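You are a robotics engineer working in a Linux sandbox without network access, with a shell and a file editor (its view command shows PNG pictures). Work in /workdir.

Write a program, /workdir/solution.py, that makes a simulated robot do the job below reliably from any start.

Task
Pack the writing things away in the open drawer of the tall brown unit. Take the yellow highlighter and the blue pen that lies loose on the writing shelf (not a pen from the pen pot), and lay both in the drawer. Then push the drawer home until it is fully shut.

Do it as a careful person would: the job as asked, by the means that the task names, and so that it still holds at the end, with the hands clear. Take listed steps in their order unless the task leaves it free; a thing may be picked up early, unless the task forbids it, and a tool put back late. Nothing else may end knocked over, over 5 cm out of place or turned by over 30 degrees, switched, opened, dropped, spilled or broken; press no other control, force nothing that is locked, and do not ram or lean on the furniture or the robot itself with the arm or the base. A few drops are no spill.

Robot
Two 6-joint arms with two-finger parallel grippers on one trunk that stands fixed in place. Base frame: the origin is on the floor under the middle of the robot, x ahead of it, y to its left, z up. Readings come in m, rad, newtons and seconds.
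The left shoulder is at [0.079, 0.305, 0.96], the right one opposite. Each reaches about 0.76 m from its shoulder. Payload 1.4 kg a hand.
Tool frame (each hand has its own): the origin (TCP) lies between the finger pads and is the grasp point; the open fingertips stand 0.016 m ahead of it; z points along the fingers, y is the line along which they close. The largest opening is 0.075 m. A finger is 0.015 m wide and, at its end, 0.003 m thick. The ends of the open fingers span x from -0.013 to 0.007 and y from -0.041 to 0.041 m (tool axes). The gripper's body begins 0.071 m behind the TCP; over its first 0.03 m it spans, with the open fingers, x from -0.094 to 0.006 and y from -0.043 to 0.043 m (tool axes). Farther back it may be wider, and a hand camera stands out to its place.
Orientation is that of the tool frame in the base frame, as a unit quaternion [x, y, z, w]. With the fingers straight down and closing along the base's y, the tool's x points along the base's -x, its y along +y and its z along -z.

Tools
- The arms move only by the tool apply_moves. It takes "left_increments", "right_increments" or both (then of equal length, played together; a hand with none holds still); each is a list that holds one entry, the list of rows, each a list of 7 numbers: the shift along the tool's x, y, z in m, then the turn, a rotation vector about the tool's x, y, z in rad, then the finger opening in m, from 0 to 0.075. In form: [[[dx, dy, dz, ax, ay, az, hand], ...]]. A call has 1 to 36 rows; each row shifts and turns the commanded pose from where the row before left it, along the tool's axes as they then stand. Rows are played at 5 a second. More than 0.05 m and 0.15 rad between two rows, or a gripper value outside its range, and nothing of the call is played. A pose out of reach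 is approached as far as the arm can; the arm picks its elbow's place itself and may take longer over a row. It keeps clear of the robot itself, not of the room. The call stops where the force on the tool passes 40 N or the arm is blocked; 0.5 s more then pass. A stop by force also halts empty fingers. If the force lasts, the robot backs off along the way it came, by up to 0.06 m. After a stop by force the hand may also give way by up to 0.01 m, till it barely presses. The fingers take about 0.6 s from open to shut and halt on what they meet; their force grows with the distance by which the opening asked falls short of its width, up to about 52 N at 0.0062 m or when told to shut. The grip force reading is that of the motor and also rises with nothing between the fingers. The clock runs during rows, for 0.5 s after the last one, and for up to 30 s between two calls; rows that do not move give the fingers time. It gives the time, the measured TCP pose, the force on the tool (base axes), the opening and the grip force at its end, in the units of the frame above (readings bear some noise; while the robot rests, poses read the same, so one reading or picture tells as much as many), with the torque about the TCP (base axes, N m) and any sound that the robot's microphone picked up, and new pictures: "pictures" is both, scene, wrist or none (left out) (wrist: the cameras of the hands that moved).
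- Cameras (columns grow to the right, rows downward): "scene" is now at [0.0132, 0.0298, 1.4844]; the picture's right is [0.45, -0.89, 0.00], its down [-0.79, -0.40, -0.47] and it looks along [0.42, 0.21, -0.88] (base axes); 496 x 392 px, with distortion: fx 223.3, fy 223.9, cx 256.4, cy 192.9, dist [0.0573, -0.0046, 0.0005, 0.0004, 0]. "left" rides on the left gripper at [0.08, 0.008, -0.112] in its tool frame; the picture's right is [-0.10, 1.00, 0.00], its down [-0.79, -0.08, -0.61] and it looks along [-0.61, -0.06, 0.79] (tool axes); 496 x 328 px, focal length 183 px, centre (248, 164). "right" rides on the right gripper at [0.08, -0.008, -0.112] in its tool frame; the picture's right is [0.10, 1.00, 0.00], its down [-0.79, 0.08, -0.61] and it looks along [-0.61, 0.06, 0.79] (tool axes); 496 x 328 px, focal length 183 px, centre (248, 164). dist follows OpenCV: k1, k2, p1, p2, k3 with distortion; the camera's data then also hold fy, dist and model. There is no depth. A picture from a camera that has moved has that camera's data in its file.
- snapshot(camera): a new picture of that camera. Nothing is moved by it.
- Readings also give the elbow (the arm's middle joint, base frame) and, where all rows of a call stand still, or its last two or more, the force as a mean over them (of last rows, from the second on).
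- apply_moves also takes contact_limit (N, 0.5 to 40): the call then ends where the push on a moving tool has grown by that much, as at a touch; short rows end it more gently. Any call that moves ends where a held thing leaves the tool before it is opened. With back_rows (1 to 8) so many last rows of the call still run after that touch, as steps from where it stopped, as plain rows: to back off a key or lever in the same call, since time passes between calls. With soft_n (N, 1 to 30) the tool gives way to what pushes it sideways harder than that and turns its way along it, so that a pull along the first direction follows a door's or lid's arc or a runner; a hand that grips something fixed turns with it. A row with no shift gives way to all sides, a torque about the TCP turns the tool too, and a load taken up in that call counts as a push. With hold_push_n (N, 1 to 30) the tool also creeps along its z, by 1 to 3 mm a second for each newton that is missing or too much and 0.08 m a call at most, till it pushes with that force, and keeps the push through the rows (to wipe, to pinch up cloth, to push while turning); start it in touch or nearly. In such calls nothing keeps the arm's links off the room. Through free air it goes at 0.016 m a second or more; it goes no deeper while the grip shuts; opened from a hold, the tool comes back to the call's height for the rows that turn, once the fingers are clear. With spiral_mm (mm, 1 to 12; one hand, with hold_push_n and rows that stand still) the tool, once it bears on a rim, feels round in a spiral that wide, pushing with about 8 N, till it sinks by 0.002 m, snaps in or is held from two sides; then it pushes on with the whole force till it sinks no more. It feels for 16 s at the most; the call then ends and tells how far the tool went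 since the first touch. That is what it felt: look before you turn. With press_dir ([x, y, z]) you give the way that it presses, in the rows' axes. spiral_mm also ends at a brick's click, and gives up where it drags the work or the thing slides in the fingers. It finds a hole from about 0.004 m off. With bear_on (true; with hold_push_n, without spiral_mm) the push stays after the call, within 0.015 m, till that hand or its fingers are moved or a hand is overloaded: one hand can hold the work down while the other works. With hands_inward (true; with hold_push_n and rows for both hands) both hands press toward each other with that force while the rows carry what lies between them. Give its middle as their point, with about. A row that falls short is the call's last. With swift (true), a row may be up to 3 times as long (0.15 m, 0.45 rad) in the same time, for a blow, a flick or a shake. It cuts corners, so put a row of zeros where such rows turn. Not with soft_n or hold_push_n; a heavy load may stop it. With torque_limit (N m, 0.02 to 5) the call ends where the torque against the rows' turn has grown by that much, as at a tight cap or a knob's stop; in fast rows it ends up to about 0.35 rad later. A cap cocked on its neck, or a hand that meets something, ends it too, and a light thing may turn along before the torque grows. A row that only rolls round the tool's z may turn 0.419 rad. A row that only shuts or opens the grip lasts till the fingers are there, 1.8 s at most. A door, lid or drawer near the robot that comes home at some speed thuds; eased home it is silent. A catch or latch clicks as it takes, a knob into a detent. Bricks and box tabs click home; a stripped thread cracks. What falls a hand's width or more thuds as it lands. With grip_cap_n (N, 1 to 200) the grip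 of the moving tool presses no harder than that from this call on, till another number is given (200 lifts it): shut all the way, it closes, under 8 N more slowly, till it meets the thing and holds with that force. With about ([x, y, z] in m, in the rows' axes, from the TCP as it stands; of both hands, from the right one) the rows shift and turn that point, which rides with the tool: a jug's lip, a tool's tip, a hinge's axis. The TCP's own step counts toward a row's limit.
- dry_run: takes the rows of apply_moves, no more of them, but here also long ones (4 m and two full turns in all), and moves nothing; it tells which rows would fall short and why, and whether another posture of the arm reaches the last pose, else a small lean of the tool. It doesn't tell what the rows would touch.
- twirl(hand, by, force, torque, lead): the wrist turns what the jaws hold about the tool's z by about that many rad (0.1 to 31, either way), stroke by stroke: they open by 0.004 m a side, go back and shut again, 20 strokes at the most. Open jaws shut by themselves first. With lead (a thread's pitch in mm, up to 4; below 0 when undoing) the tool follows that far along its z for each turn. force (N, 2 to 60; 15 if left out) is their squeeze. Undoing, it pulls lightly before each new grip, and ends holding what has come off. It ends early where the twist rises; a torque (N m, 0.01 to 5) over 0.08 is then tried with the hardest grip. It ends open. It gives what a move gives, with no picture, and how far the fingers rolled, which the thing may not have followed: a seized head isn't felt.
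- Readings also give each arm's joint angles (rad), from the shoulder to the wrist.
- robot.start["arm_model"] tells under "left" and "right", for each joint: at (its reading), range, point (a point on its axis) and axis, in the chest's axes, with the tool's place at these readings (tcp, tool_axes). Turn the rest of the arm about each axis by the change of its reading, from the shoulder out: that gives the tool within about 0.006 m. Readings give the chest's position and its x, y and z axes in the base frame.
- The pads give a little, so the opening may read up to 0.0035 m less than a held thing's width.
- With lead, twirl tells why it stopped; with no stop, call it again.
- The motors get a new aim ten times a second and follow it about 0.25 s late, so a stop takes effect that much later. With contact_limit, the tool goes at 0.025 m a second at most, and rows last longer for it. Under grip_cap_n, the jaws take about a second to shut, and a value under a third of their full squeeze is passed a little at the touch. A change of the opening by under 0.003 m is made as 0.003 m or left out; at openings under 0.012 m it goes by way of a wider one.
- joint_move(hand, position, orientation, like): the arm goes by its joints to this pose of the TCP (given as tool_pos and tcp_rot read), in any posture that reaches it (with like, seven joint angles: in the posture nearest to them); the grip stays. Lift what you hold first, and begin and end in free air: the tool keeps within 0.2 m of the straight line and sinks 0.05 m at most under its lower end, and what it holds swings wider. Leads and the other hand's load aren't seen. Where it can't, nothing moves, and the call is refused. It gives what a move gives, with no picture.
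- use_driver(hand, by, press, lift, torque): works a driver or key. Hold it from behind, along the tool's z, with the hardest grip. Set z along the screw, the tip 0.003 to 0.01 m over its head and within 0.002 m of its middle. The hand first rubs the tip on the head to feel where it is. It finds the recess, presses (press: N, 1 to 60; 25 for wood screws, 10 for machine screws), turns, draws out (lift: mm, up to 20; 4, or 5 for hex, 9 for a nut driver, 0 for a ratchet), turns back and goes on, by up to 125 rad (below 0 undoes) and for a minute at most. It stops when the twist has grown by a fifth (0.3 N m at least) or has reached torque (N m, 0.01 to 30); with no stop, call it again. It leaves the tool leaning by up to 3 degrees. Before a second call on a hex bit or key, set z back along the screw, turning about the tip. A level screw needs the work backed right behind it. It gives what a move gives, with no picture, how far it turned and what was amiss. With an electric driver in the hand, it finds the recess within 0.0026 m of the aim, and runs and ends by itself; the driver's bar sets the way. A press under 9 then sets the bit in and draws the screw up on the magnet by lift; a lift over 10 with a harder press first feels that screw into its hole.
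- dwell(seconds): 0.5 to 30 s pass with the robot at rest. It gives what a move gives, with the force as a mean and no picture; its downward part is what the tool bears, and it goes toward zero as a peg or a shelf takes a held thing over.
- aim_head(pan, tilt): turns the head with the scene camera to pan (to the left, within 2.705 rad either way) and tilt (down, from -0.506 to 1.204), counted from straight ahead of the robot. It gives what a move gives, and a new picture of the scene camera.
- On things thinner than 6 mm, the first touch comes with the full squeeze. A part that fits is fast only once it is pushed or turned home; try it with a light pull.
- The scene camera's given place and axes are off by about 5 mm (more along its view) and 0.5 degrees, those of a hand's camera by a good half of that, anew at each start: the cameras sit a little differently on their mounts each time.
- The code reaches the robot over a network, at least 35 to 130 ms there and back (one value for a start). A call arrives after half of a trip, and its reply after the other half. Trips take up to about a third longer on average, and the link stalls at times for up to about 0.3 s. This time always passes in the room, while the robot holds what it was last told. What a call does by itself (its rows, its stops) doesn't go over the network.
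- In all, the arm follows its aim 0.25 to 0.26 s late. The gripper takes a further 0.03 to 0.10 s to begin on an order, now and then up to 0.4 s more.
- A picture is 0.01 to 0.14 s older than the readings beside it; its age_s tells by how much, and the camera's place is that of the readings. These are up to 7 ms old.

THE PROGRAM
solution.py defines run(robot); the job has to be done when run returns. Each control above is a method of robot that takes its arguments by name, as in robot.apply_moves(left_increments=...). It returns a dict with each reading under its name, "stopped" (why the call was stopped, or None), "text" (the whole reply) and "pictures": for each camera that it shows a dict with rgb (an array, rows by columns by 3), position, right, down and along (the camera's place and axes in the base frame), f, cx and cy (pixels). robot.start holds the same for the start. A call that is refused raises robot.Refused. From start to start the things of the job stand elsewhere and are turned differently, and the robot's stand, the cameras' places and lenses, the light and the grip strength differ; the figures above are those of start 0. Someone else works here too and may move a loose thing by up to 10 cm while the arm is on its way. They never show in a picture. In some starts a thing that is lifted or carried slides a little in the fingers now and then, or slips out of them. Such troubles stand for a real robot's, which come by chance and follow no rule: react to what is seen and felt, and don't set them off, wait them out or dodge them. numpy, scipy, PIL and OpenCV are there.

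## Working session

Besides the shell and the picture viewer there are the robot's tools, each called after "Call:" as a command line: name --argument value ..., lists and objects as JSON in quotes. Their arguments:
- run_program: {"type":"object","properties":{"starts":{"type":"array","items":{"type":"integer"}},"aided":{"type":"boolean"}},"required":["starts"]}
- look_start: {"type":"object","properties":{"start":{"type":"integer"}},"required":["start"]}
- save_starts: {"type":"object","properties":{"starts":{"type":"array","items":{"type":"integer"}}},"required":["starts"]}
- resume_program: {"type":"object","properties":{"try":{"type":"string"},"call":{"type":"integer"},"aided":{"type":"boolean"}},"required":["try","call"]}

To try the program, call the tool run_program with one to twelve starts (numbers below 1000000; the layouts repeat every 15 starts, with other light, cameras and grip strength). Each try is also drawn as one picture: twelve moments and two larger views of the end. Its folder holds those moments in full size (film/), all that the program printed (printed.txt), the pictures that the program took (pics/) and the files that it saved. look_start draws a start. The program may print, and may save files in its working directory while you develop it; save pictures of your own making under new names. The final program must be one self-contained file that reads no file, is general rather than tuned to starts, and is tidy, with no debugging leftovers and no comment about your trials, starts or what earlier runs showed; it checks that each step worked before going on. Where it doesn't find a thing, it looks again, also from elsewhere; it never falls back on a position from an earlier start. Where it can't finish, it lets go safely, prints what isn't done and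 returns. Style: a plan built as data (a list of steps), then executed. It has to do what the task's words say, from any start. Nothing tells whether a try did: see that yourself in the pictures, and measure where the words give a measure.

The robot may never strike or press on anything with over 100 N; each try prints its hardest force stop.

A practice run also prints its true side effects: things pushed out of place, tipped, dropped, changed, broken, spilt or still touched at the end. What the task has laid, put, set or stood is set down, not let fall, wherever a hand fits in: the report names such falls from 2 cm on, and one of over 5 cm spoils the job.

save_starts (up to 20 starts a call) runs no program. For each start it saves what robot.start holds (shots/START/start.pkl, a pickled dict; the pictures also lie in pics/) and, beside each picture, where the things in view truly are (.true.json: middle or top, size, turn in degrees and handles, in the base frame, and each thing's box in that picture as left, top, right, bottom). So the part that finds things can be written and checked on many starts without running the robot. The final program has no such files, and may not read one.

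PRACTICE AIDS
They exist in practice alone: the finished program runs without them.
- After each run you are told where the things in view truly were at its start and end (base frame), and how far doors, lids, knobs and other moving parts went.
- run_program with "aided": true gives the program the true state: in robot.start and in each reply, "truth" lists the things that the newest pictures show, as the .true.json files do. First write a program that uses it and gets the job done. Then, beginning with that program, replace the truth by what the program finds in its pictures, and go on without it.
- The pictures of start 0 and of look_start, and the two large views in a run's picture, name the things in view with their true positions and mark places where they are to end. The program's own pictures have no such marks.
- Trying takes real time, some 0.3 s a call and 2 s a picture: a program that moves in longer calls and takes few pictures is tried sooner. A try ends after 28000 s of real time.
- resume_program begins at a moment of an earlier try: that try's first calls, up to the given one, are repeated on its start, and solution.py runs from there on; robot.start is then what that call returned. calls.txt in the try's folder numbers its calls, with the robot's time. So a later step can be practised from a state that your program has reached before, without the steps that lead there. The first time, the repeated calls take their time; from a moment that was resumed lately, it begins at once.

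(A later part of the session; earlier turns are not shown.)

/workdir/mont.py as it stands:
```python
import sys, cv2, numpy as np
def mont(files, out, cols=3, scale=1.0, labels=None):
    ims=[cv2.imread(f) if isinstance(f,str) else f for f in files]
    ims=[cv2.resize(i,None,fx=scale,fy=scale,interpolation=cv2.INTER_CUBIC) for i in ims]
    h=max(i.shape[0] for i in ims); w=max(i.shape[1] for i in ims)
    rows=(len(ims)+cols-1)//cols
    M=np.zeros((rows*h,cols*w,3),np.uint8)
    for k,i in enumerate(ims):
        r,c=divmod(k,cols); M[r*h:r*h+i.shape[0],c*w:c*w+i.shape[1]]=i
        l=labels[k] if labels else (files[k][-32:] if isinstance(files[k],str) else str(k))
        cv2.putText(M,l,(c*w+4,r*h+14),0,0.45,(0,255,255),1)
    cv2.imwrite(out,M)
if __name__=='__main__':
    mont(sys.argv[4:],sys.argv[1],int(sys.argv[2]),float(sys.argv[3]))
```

View /workdir/view/a.png

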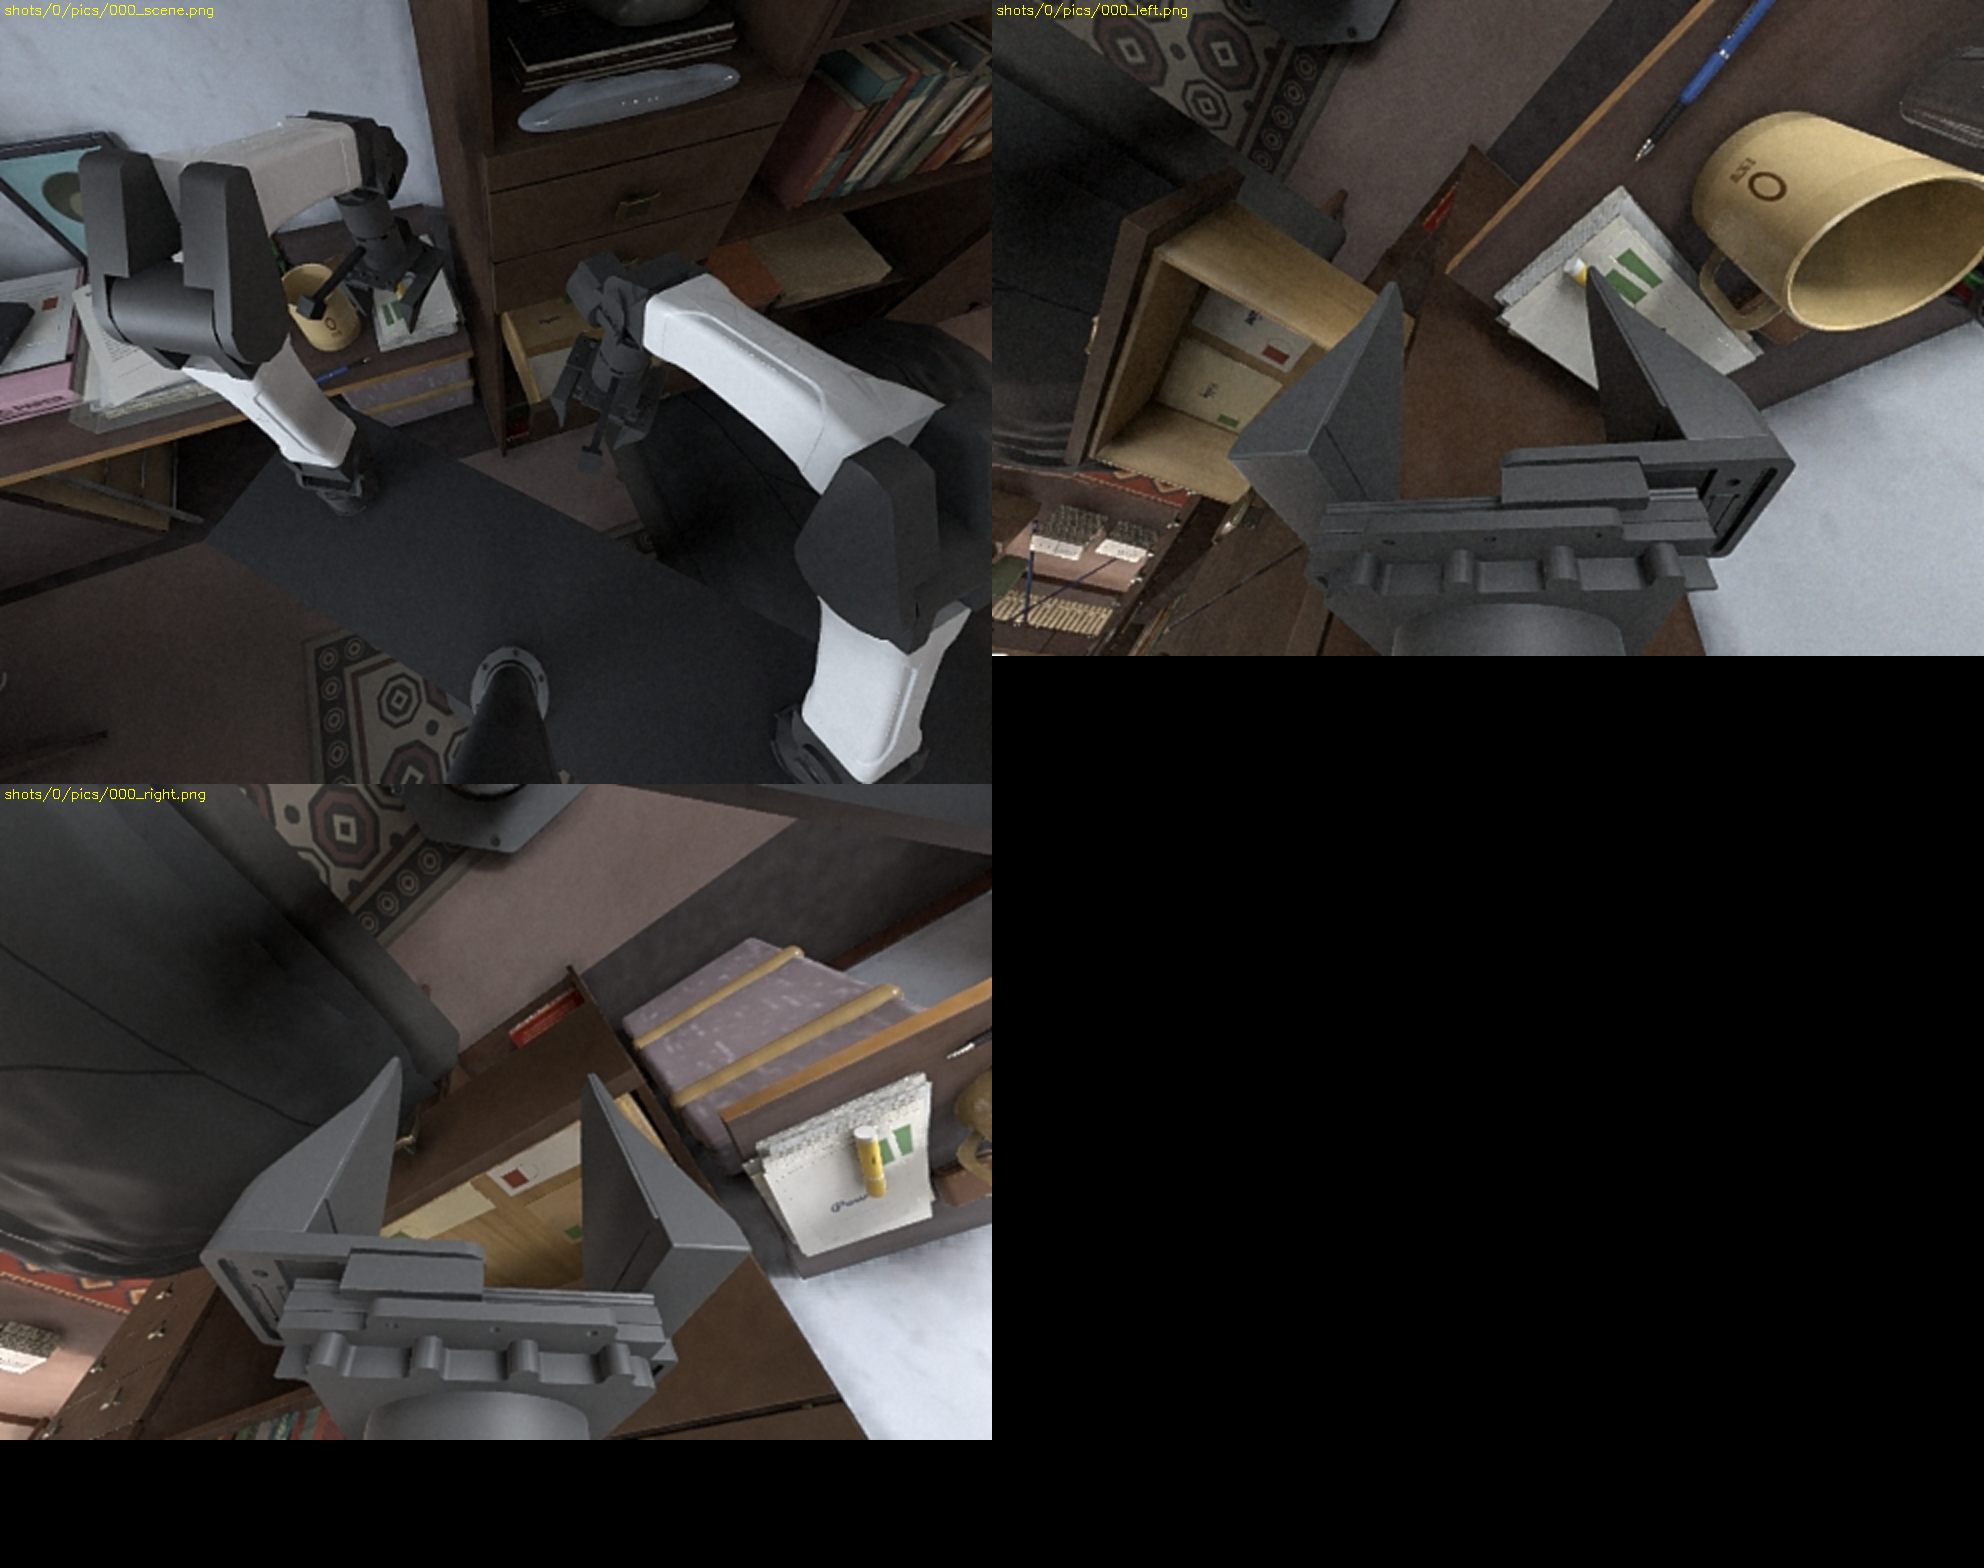

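View /workdir/view/s1.png

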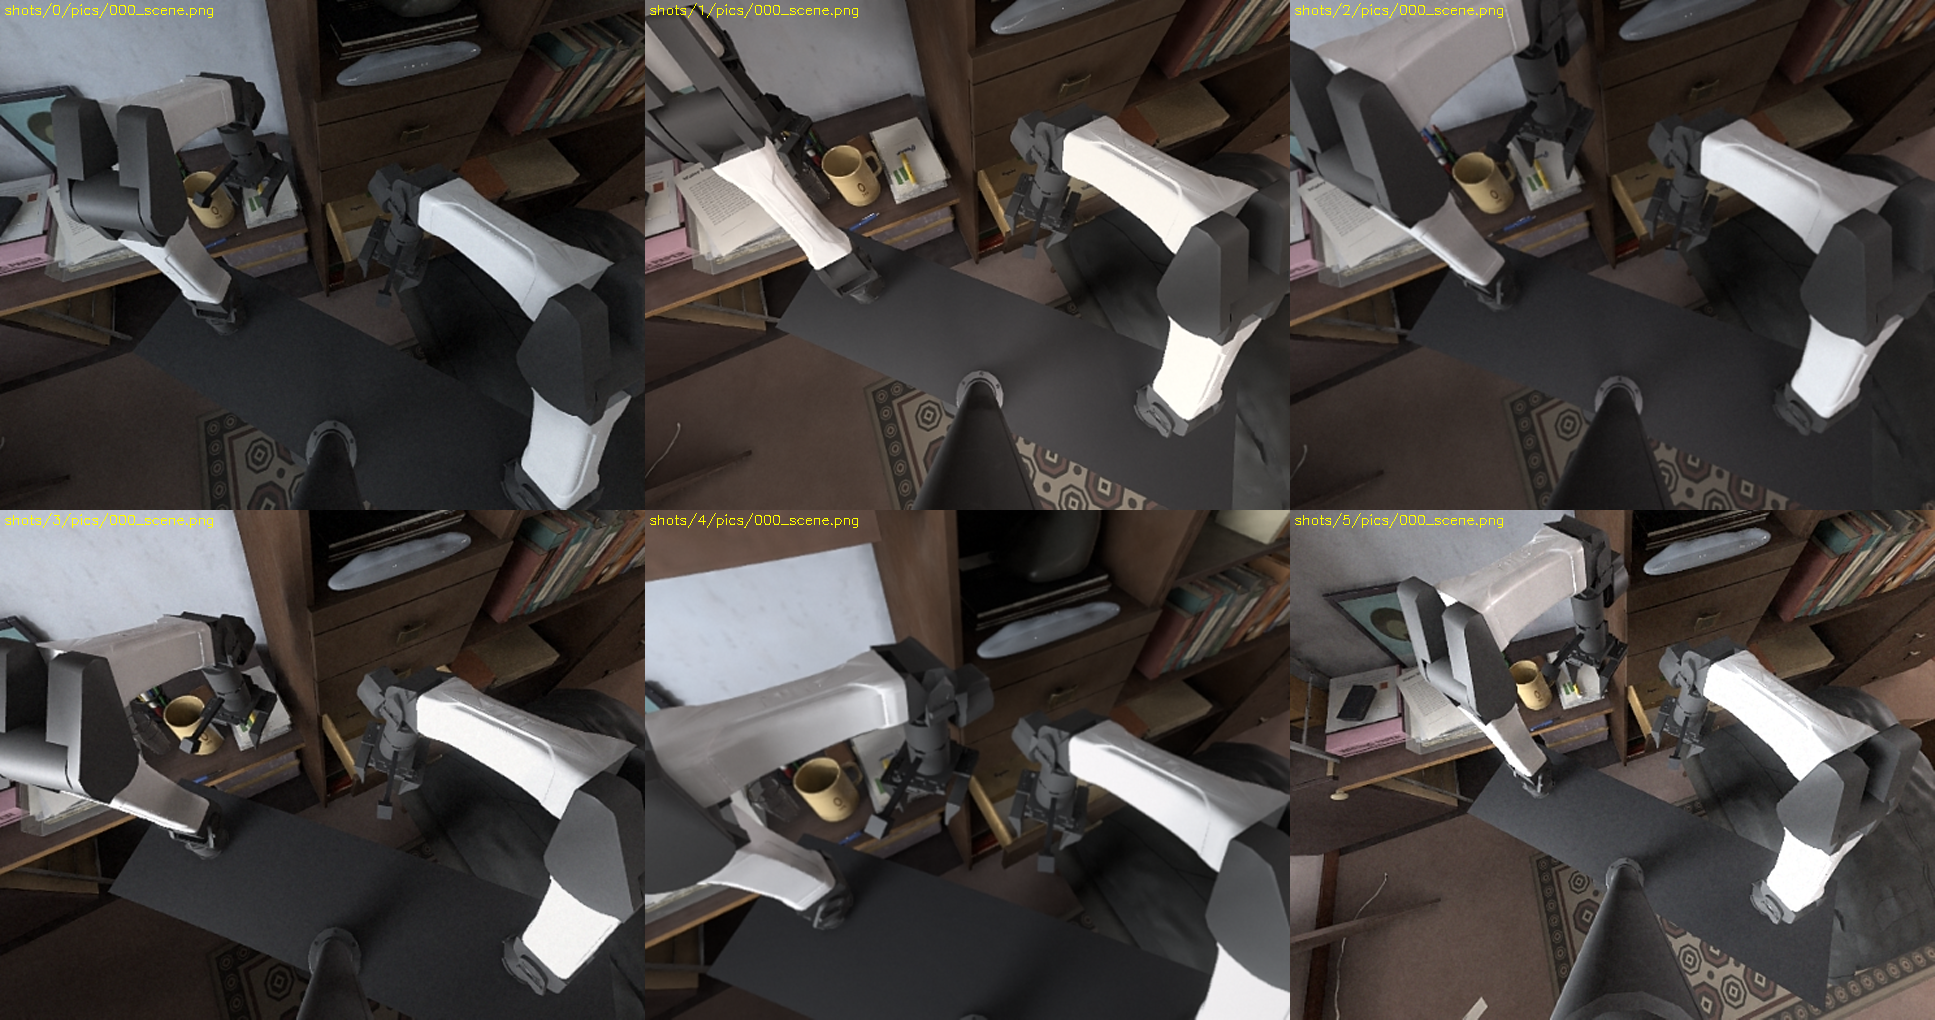

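View /workdir/view/s2.png

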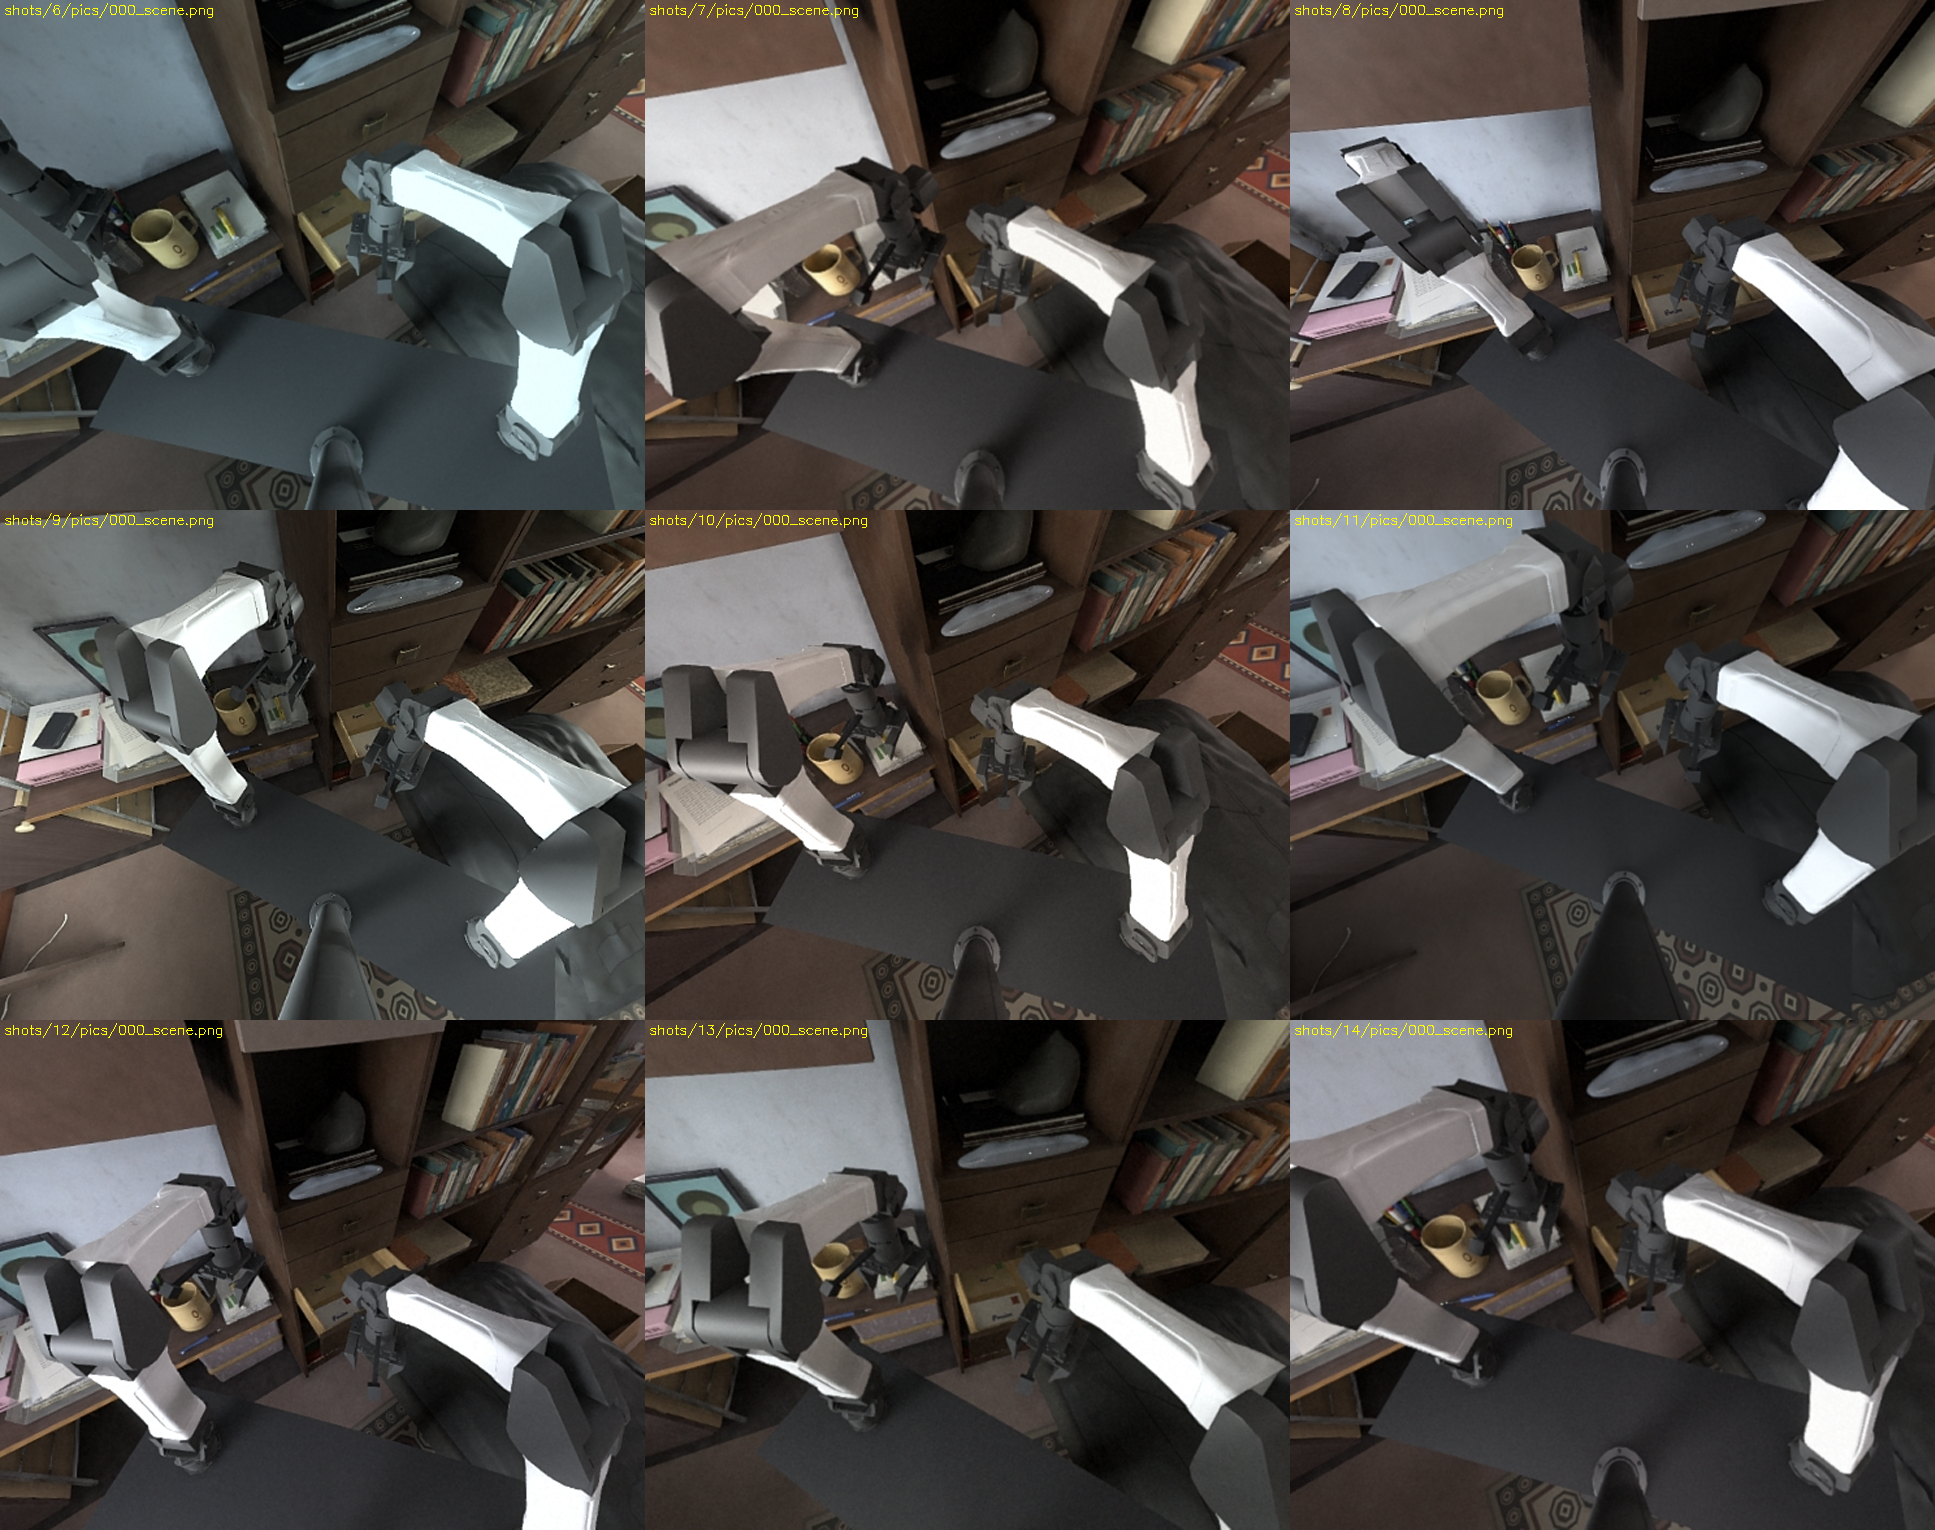

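```bash
cd /workdir; python3 - <<'EOF'
import json,pickle,numpy as np
U=np.array([1,1])/2**.5; V=np.array([-1,1])/2**.5
for s in range(15):
    st=pickle.load(open(f'shots/{s}/start.pkl','rb'))
    th={}
    for c in ['scene','left','right']:
        for t in json.load(open(f'shots/{s}/pics/000_{c}.true.json'))['things']:
            th[(t['name'],tuple(t.get('centre',t.get('top'))))]=t
    h=[t for t in th.values() if t['name']=='desk unit bottom drawer'][0]['handles'][0]
    o=np.array(h[:2])
    p=[t for t in th.values() if t['name']=='pen' and t['centre'][2]<0.74][0]
    d=np.array(p['centre'][:2])-o
    sc=st['pictures']['scene']
    print(s,'handle uv %.3f %.3f'%(o@U,o@V),'pen rel %.3f %.3f yaw %d'%(d@U,d@V,p['yaw']-45), 'cam',sc['position'],sc['f'],sc.get('dist'),sc.get('model'),sc['rgb'].shape, st['pictures']['left']['f'],st['pictures']['left']['rgb'].shape,st['pictures']['left'].get('dist'))
    if s in(1,8,4):
        for k,t in sorted(th.items()):
            d=np.array(k[1][:2])-o
            print('     ',t['name'],'%.3f %.3f %.3f'%(d@U,d@V,k[1][2]),t.get('size'),t.get('yaw'))
EOF
python3 mont.py view/l1.png 4 1.0 shots/{0,1,2,3,4,5,6,7,8,9,10,11,12,13,14}/pics/000_left.png
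```

```text
0 handle uv 0.278 -0.327 pen rel 0.264 0.525 yaw -79 cam [0.0132 0.0298 1.4844] 223.3 [ 0.0573 -0.0046  0.0005  0.0004  0.    ] radial (392, 496, 3) 183.4 (328, 496, 3) None
1 handle uv 0.228 -0.378 pen rel 0.264 0.564 yaw 102 cam [0.0072 0.0212 1.4768] 223.9 [ 0.0573 -0.0046  0.0005  0.0004  0.    ] radial (392, 496, 3) 183.4 (328, 496, 3) None
      booklet 0.431 0.812 0.763 [0.21, 0.28, 0.01] -44.0
      booklet 0.437 0.816 0.774 [0.2, 0.27, 0.012] -45.0
      booklet 0.429 0.797 0.786 [0.2, 0.28, 0.005] -38.0
      booklet 0.431 0.798 0.782 [0.21, 0.28, 0.004] -38.0
      desk unit bottom drawer 0.190 -0.001 0.756 None None
      desk unit drawer1 0.246 0.000 0.733 [0.37, 0.394] -45.0
      faceted glass 0.397 0.632 0.782 [0.066, 0.064, 0.125] 45.0
      highlighter 0.362 0.368 0.751 [0.122, 0.017, 0.017] 45.0
      letter 0.443 0.808 0.789 None None
      marker pen 0.505 0.605 0.791 [0.135, 0.02, 0.018] 152.0
      pen 0.264 0.564 0.725 [0.142, 0.012, 0.01] 147.0
      pen 0.508 0.627 0.795 [0.142, 0.012, 0.01] -17.0
      pen 0.549 0.602 0.795 [0.142, 0.012, 0.01] -134.0
      pen pot 0.522 0.602 0.769 [0.08, 0.08, 0.098] 45.0
      pencil 0.506 0.576 0.809 [0.172, 0.008, 0.008] 106.0
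      stoneware mug 0.377 0.501 0.787 [0.141, 0.108, 0.135] -30.0
2 handle uv 0.228 -0.378 pen rel 0.260 0.505 yaw 92 cam [0.0079 0.0193 1.4768] 222.6 [ 0.0573 -0.0046  0.0005  0.0004  0.    ] radial (392, 496, 3) 183.4 (328, 496, 3) None
3 handle uv 0.228 -0.378 pen rel 0.249 0.566 yaw -91 cam [0.015  0.021  1.4828] 228.9 [ 0.0573 -0.0046  0.0005  0.0004  0.    ] radial (392, 496, 3) 183.4 (328, 496, 3) None
4 handle uv 0.177 -0.378 pen rel 0.259 0.509 yaw -82 cam [0.0233 0.0227 1.4913] 245.1 [ 0.0573 -0.0046  0.0005  0.0004  0.    ] radial (392, 496, 3) 183.4 (328, 496, 3) None
      booklet 0.422 0.357 0.729 [0.15, 0.26, 0.006] 132.0
      booklet 0.426 0.351 0.737 [0.15, 0.25, 0.008] 136.0
      crumpled wrapper 0.264 0.011 1.151 [0.298, 0.05, 0.035] -45.0
      desk unit bottom drawer 0.190 -0.000 0.756 None None
      desk unit drawer1 0.246 0.000 0.733 [0.37, 0.394] -45.0
      desk unit second drawer 0.389 -0.000 0.882 None None
      envelope 0.115 0.100 0.735 [0.162, 0.114, 0.001] -47.0
      envelope 0.419 0.345 0.725 [0.16, 0.23, 0.001] 139.0
      envelope 0.426 0.348 0.741 [0.15, 0.22, 0.001] 136.0
      envelope 0.427 0.349 0.742 [0.115, 0.2, 0.001] 142.0
      envelope 0.254 0.098 0.733 [0.162, 0.114, 0.001] -44.0
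      envelope 0.112 -0.091 0.734 [0.162, 0.114, 0.001] -44.0
      envelope 0.117 -0.091 0.733 [0.162, 0.114, 0.001] -47.0
      highlighter 0.363 0.368 0.751 [0.122, 0.017, 0.017] 45.0
      pen 0.259 0.509 0.725 [0.142, 0.012, 0.01] -37.0
      stoneware mug 0.376 0.502 0.787 [0.141, 0.108, 0.135] -30.0
5 handle uv 0.278 -0.378 pen rel 0.250 0.511 yaw -83 cam [0.0057 0.0245 1.4769] 179.6 [ 0.0573 -0.0046  0.0005  0.0004  0.    ] radial (392, 496, 3) 183.4 (328, 496, 3) None
6 handle uv 0.228 -0.378 pen rel 0.248 0.473 yaw -84 cam [0.0184 0.0125 1.4837] 231.3 [ 0.0573 -0.0046  0.0005  0.0004  0.    ] radial (392, 496, 3) 183.4 (328, 496, 3) None
7 handle uv 0.228 -0.328 pen rel 0.269 0.573 yaw -92 cam [0.0235 0.0201 1.4906] 199.9 [ 0.0573 -0.0046  0.0005  0.0004  0.    ] radial (392, 496, 3) 183.4 (328, 496, 3) None
8 handle uv 0.178 -0.328 pen rel 0.258 0.581 yaw 96 cam [0.0205 0.0371 1.4952] 181.9 [ 0.0573 -0.0046  0.0005  0.0004  0.    ] radial (392, 496, 3) 183.4 (328, 496, 3) None
      booklet 0.431 0.812 0.763 [0.21, 0.28, 0.01] -44.0
      booklet 0.436 0.817 0.774 [0.2, 0.27, 0.012] -45.0
      booklet 0.429 0.798 0.786 [0.2, 0.28, 0.005] -38.0
      booklet 0.431 0.798 0.782 [0.21, 0.28, 0.004] -38.0
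      desk unit bottom drawer 0.190 -0.000 0.756 None None
      desk unit drawer1 0.246 -0.000 0.733 [0.37, 0.394] -45.0
      envelope 0.115 0.099 0.735 [0.162, 0.114, 0.001] -47.0
      faceted glass 0.397 0.633 0.782 [0.066, 0.064, 0.125] 45.0
      highlighter 0.362 0.368 0.751 [0.122, 0.017, 0.017] 45.0
      letter 0.442 0.808 0.789 None None
      magazine 0.433 0.813 0.754 [0.205, 0.275, 0.008] -47.0
      marker pen 0.505 0.605 0.791 [0.135, 0.02, 0.018] 152.0
      pen 0.258 0.581 0.725 [0.142, 0.012, 0.01] 141.0
      pen 0.508 0.628 0.795 [0.142, 0.012, 0.01] -17.0
      pencil 0.537 0.631 0.809 [0.172, 0.008, 0.008] -75.0
      pencil 0.506 0.576 0.809 [0.172, 0.008, 0.008] 106.0
9 handle uv 0.278 -0.378 pen rel 0.257 0.535 yaw -90 cam [0.0125 0.027  1.4828] 184.9 [ 0.0573 -0.0046  0.0005  0.0004  0.    ] radial (392, 496, 3) 183.4 (328, 496, 3) None
10 handle uv 0.228 -0.378 pen rel 0.262 0.569 yaw 90 cam [0.021  0.0148 1.4867] 197.1 [ 0.0573 -0.0046  0.0005  0.0004  0.    ] radial (392, 496, 3) 183.4 (328, 496, 3) None
11 handle uv 0.228 -0.378 pen rel 0.262 0.416 yaw 93 cam [0.0078 0.0195 1.4768] 201.0 [ 0.0573 -0.0046  0.0005  0.0004  0.    ] radial (392, 496, 3) 183.4 (328, 496, 3) None
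12 handle uv 0.328 -0.378 pen rel 0.270 0.523 yaw -82 cam [0.0328 0.0191 1.5021] 195.7 [ 0.0573 -0.0046  0.0005  0.0004  0.    ] radial (392, 496, 3) 183.4 (328, 496, 3) None
13 handle uv 0.328 -0.279 pen rel 0.253 0.523 yaw -93 cam [0.0227 0.0357 1.4968] 226.8 [ 0.0573 -0.0046  0.0005  0.0004  0.    ] radial (392, 496, 3) 183.4 (328, 496, 3) None
14 handle uv 0.228 -0.378 pen rel 0.259 0.552 yaw 71 cam [0.0169 0.015  1.483 ] 235.5 [ 0.0573 -0.0046  0.0005  0.0004  0.    ] radial (392, 496, 3) 183.4 (328, 496, 3) None
```

View /workdir/view/l1.png

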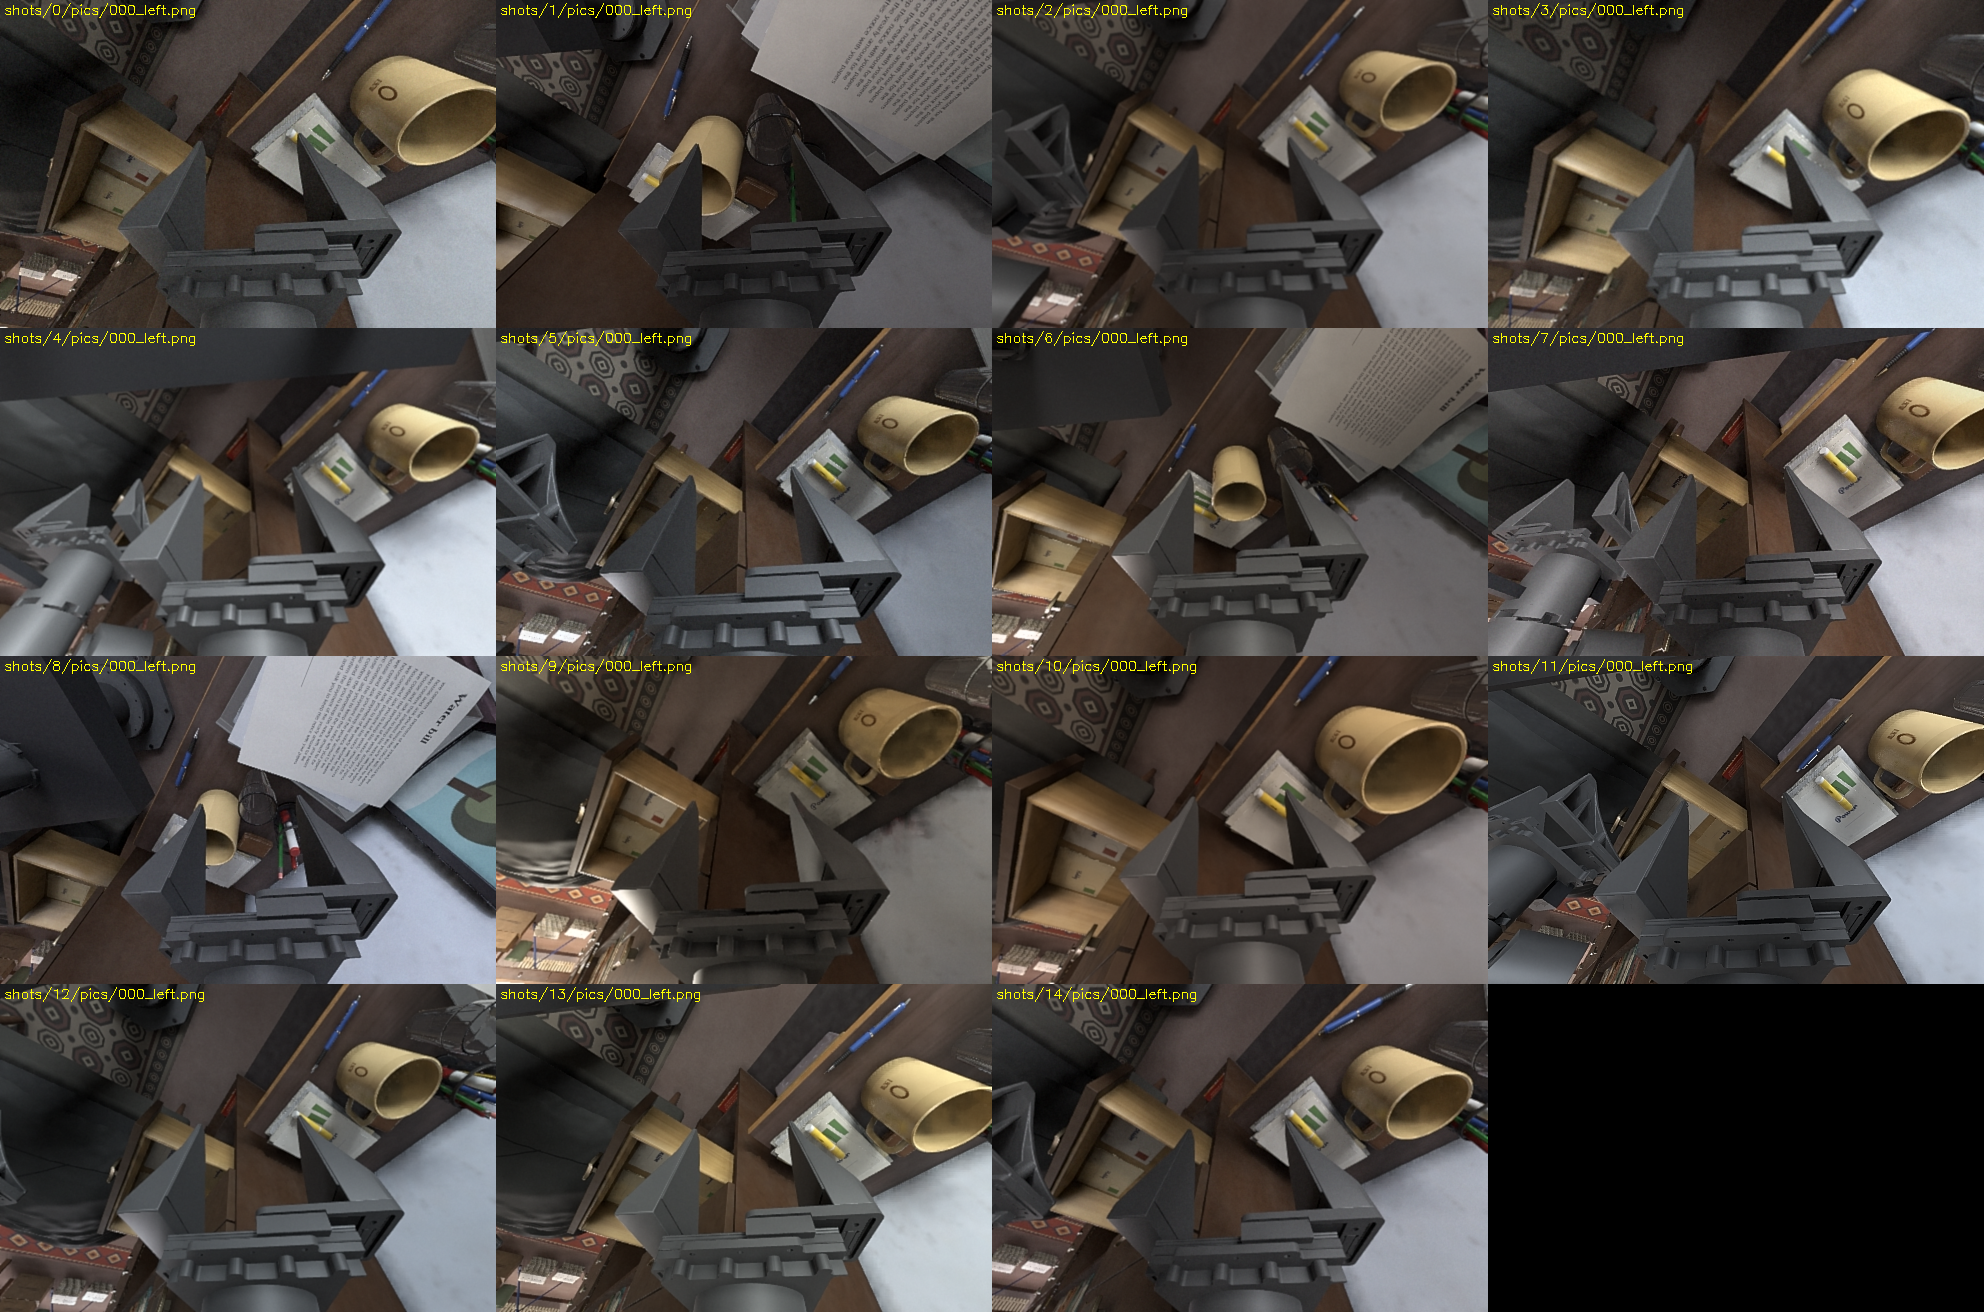

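```bash
cd /workdir; cat > kin.py <<'EOF'
import pickle, numpy as np
from scipy.spatial.transform import Rotation as Rot
from scipy.optimize import least_squares
ST=pickle.load(open('/workdir/shots/0/start.pkl','rb'))
def fk(q,hand='left',pts=False):
    m=ST['arm_model'][hand]
    R=np.eye(3); t=np.zeros(3); P=[]
    for i in range(7):
        a=np.array(m['axis'][i]); p=np.array(m['point'][i])
        P.append(R@p+t+[0,0,0.96])
        if not a.any(): continue
        r=Rot.from_rotvec(a/np.linalg.norm(a)*(q[i]-m['at'][i])).as_matrix()
        t=R@(p-r@p)+t; R=R@r
    pos=R@np.array(m['tcp'])+t+[0,0,0.96]; rot=R@np.array(m['tool_axes']).T
    return (pos,rot,P) if pts else (pos,rot)
def ik(pos,rot,hand='left',q0=None):
    m=ST['arm_model'][hand]; idx=[0,1,3,4,5,6]
    rg=np.array(m['range'])[idx]
    def full(x):
        q=np.zeros(7); q[idx]=x; return q
    def res(x):
        p,r=fk(full(x),hand)
        return np.r_[p-pos,0.2*Rot.from_matrix(r@rot.T).as_rotvec()]
    best=None
    for roll in ([0,1.5,-1.5] if q0 is None else [None]):
        x0=np.array(m['at'] if q0 is None else q0)[idx].astype(float)
        if roll is not None: x0[5]=roll
        s=least_squares(res,np.clip(x0,rg[:,0]+1e-3,rg[:,1]-1e-3),bounds=(rg[:,0],rg[:,1]))
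        if best is None or s.cost<best.cost: best=s
        if s.cost<1e-8: break
    return full(best.x),np.sqrt(2*best.cost)
def down(heading,pitch=0.,roll=0.):
    h=np.radians(heading); f=np.array([np.cos(h),np.sin(h),0])
    z=np.array([0,0,-1.]); x=-f; y=np.cross(z,x)
    return np.c_[x,y,z]@Rot.from_euler('yx',[-np.radians(pitch),np.radians(roll)]).as_matrix()
if __name__=='__main__':
    np.set_printoptions(precision=3,suppress=True)
    for p,h in [((0.13,0.487,0.735),135),((0.13,0.487,0.735),-45),((0.319,0.374,0.735),135),((0.319,0.374,0.735),-45),((0.495,0.481,0.755),45),((0.354,0.41,0.755),45),((0.55,0.1,0.745),-45),((0.55,0.1,0.745),45),((0.55,0.1,0.9),45),((0.45,0.0,0.745),45),((0.2,0.6,1.0),60),((0.1,0.6,1.1),90),((0.0,0.6,1.1),90)]:
        q,e=ik(np.array(p),down(h)); print(p,h,q,round(e,4),fk(q,pts=True)[2][3])
EOF
python3 kin.py
cat > solution.py <<'EOF'
import numpy as np, pickle
from scipy.spatial.transform import Rotation as Rot
np.set_printoptions(precision=4,suppress=True)
def down(heading,pitch=0.,roll=0.):
    h=np.radians(heading); f=np.array([np.cos(h),np.sin(h),0])
    z=np.array([0,0,-1.]); x=-f; y=np.cross(z,x)
    return np.c_[x,y,z]@Rot.from_euler('yx',[-np.radians(pitch),np.radians(roll)]).as_matrix()
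def run(robot):
    log=[]
    last=[robot.start]
    def pose(h): return np.array(last[0][h+'_tool_pos']),Rot.from_quat(last[0][h+'_tcp_rot']).as_matrix()
    def rec(r,tag):
        if 'left_tool_pos' in r: last[0]=r
        log.append((tag,r)); print('---',tag); print(r['text'])
    def go(h,p,R,w=0.075,**k):
        p0,R0=pose(h); rv=Rot.from_matrix(R0.T@R).as_rotvec(); d=np.array(p)-p0
        n=int(np.ceil(max(np.linalg.norm(d)/0.03,np.linalg.norm(rv)/0.12,1)))
        rows=[]
        for i in range(n):
            Ri=R0@Rot.from_rotvec(rv*i/n).as_matrix()
            rows.append([*(Ri.T@d/n),*(rv/n),w])
        rows.append([0,0,0,0,0,0,w])
        rec(robot.apply_moves(**{h+'_increments':[rows]},**k),f'go {h} {p}')
    go('right',[0.2,-0.15,1.0],down(0))
    for i in range(3): rec(robot.apply_moves(right_increments=[[[0,0,0,0,0,0,0.075]]]),'zero')
    go('right',[0.22,-0.45,1.02],down(-40))
    go('left',[0.24,0.42,1.02],down(20))
    go('left',[0.1,0.58,1.03],down(70),pictures='both')
    for pan,tilt in [(0.4,1.0),(0.4,0.5),(0.9,0.4),(-0.3,0.8),(0.9,0.9),(0.1,1.1)]:
        rec(robot.aim_head(pan=pan,tilt=tilt),'head')
    rec(robot.snapshot(camera='right'),'snap')
    print(robot.dry_run(left_increments=[[[-0.9,0,0,0,0,0,0.075]]]))
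    pickle.dump(log,open('log.pkl','wb'))
EOF
```

```text
(0.13, 0.487, 0.735) 135 [-1.394  0.38   0.     2.578  0.184  1.571  0.962] 0.0 [0.081 0.416 1.205]
(0.13, 0.487, 0.735) -45 [-0.995  0.303  0.     2.726  0.113  1.571 -1.78 ] 0.0 [0.114 0.383 1.212]
(0.319, 0.374, 0.735) 135 [-0.432  0.444  0.     2.453  0.245  1.571  1.924] 0.0 [0.181 0.356 1.198]
(0.319, 0.374, 0.735) -45 [-0.147  0.539  0.     2.264  0.338  1.571 -0.932] 0.0 [0.214 0.323 1.187]
(0.495, 0.481, 0.755) 45 [-0.427  1.207  0.     0.839  1.096  1.571  0.358] 0.0 [0.303 0.41  1.054]
(0.354, 0.41, 0.755) 45 [-0.41   0.631  0.     1.963  0.548  1.571  0.376] 0.0 [0.221 0.37  1.173]
(0.55, 0.1, 0.745) -45 [ 0.418  1.518  0.     0.24   1.299  1.571 -0.373] 0.022 [0.319 0.185 0.974]
(0.55, 0.1, 0.745) 45 [0.313 1.522 0.    0.24  1.351 1.571 1.103] 0.0076 [0.33  0.213 0.973]
(0.55, 0.1, 0.9) 45 [0.311 1.193 0.    0.307 1.536 1.565 1.113] 0.0275 [0.313 0.219 1.057]
(0.45, 0.0, 0.745) 45 [0.568 1.151 0.    0.992 0.998 1.571 1.354] 0.0 [0.28  0.159 1.068]
(0.2, 0.6, 1.0) 60 [-1.124  0.412  0.     1.247  1.483  1.571 -0.077] 0.0 [0.114 0.413 1.202]
(0.1, 0.6, 1.1) 90 [-1.457  0.166  0.     1.256  1.536  1.567  0.116] 0.0465 [0.067 0.363 1.22 ]
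(0.0, 0.6, 1.1) 90 [-1.741  0.175  0.     1.246  1.536  1.576 -0.173] 0.0468 [0.049 0.365 1.22 ]
```

Call:
run_program --starts '[0]' --aided true

```text
start 0: the program ran to its end; ended at 22 s after 15 calls; force stops 0; side effects: none; picture: runs/003_start0/film.png
truly, at the start (base frame, m): pen middle [0.243, 0.523, 0.725], turned -34.0 degrees; desk unit drawer1 top [0.602, 0.138, 0.733], turned -45.0 degrees; highlighter middle [0.424, 0.481, 0.751], turned 45.0 degrees; desk unit bottom drawer middle [0.563, 0.099, 0.756], slid to 0.2 (shut 0.0, open 0.3); envelope middle [0.439, 0.116, 0.735], turned -47.0 degrees; stoneware mug middle [0.34, 0.586, 0.787], turned -30.0 degrees; envelope middle [0.483, 0.511, 0.741], turned 136.0 degrees; envelope middle [0.483, 0.513, 0.742], turned 142.0 degrees; booklet middle [0.481, 0.514, 0.737], turned 136.0 degrees; booklet middle [0.474, 0.515, 0.729], turned 132.0 degrees; envelope middle [0.48, 0.504, 0.725], turned 139.0 degrees; envelope middle [0.483, 0.513, 0.732], turned 142.0 degrees; booklet middle [0.477, 0.52, 0.722], turned 135.0 degrees; faceted glass middle [0.262, 0.693, 0.782], turned 45.0 degrees; envelope middle [0.573, -0.021, 0.734], turned -44.0 degrees; envelope middle [0.575, -0.018, 0.733], turned -47.0 degrees
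truly, at the end (base frame, m): pen middle [0.243, 0.523, 0.725], turned -34.0 degrees; desk unit drawer1 top [0.602, 0.138, 0.733], turned -45.0 degrees; highlighter middle [0.424, 0.481, 0.751], turned 45.0 degrees; desk unit bottom drawer middle [0.563, 0.099, 0.756], slid to 0.2 (shut 0.0, open 0.3); faceted glass middle [0.262, 0.693, 0.782], turned 45.0 degrees; stoneware mug middle [0.34, 0.586, 0.787], turned -30.0 degrees; booklet middle [0.168, 0.832, 0.786], turned -38.0 degrees; booklet middle [0.169, 0.834, 0.782], turned -38.0 degrees; letter middle [0.17, 0.849, 0.789], its own corners [[0.009, 0.764, 0.789], [0.196, 0.669, 0.789], [0.331, 0.933, 0.786], [0.144, 1.028, 0.785]], 100% lying open; booklet middle [0.16, 0.85, 0.774], turned -45.0 degrees; booklet middle [0.159, 0.844, 0.763], turned -44.0 degrees; pencil middle [0.379, 0.729, 0.809], turned 106.0 degrees; pen middle [0.344, 0.768, 0.795], turned -17.0 degrees; magazine middle [0.159, 0.846, 0.754], turned -47.0 degrees; booklet middle [0.161, 0.845, 0.745], turned -44.0 degrees; marker pen middle [0.357, 0.75, 0.791], turned 152.0 degrees
truly, parts that move: desk unit bottom drawer slides from 0 (shut) to 300 (open) mm: 200 at the start, 200 to 200 on the way, 200 at the end
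lear posture reaches the last pose from here)', 'truth': [{'name': 'pen', 'centre': [0.243, 0.523, 0.725], 'size': [0.142, 0.012, 0.01], 'yaw': -34.0, 'tilt': 0, 'foot_top_z': [0.72, 0.73]}, {'name': 'desk unit drawer1', 'top': [0.602, 0.138, 0.733], 'size': [0.37, 0.394], 'yaw': -45.0}, {'name': 'highlighter', 'centre': [0.424, 0.481, 0.751], 'size': [0.122, 0.017, 0.017], 'yaw': 45.0, 'tilt': 0, 'foot_top_z': [0.743, 0.76]}, {'name': 'desk unit bottom drawer', 'centre': [0.563, 0.099, 0.756], 'handles': [[0.428, -0.035, 0.768]], 'moves': 'slides', 'axis': [-0.71, -0.71, 0.0], 'now': 0.2, 'shut_open': [0.0, 0.3]}, {'name': 'faceted glass', 'centre': [0.262, 0.693, 0.782], 'size': [0.066, 0.064, 0.125], 'yaw': 45.0, 'tilt': 0, 'foot_top_z': [0.72, 0.845]}, {'name': 'stoneware mug', 'centre': [0.34, 0.586, 0.787], 'size': [0.141, 0.108, 0.135], 'yaw': -30.0, 'tilt': 0, 'foot_top_z': [0.72, 0.855], 'handles': [[0.395, 0.554, 0.797]]}, {'name': 'booklet', 'centre': [0.168, 0.832, 0.786], 'size': [0.2, 0.28, 0.005], 'yaw': -38.0, 'tilt': 0, 'foot_top_z': [0.784, 0.789]}, {'name': 'booklet', 'centre': [0.169, 0.834, 0.782], 'size': [0.21, 0.28, 0.004], 'yaw': -38.0, 'tilt': 0, 'foot_top_z': [0.78, 0.784]}, {'name': 'letter', 'centre': [0.17, 0.849, 0.789], 'corners': [[0.144, 1.028, 0.785], [0.009, 0.764, 0.789], [0.196, 0.669, 0.789], [0.331, 0.933, 0.786]], 'top_z': 0.79, 'own_corners': [[0.009, 0.764, 0.789], [0.196, 0.669, 0.789], [0.331, 0.933, 0.786], [0.144, 1.028, 0.785]], 'lies_open': 1.0}, {'name': 'booklet', 'centre': [0.16, 0.85, 0.774], 'size': [0.2, 0.27, 0.012], 'yaw': -45.0, 'tilt': 0, 'foot_top_z': [0.768, 0.78]}, {'name': 'booklet', 'centre': [0.159, 0.844, 0.763], 'size': [0.21, 0.28, 0.01], 'yaw': -44.0, 'tilt': 0, 'foot_top_z': [0.758, 0.768]}, {'name': 'pencil',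 'centre': [0.379, 0.729, 0.809], 'size': [0.172, 0.008, 0.008], 'yaw': 106.0, 'tilt': 83, 'foot_top_z': [0.723, 0.895]}, {'name': 'pen', 'centre': [0.344, 0.768, 0.795], 'size': [0.142, 0.012, 0.01], 'yaw': -17.0, 'tilt': 91, 'foot_top_z': [0.723, 0.866]}, {'name': 'magazine', 'centre': [0.159, 0.846, 0.754], 'size': [0.205, 0.275, 0.008], 'yaw': -47.0, 'tilt': 0, 'foot_top_z': [0.75, 0.758]}, {'name': 'booklet', 'centre': [0.161, 0.845, 0.745], 'size': [0.2, 0.28, 0.01], 'yaw': -44.0, 'tilt': 0, 'foot_top_z': [0.74, 0.75]}, {'name': 'marker pen', 'centre': [0.357, 0.75, 0.791], 'size': [0.135, 0.02, 0.018], 'yaw': 152.0, 'tilt': 90, 'foot_top_z': [0.724, 0.859]}], 'pictures': {}}
```

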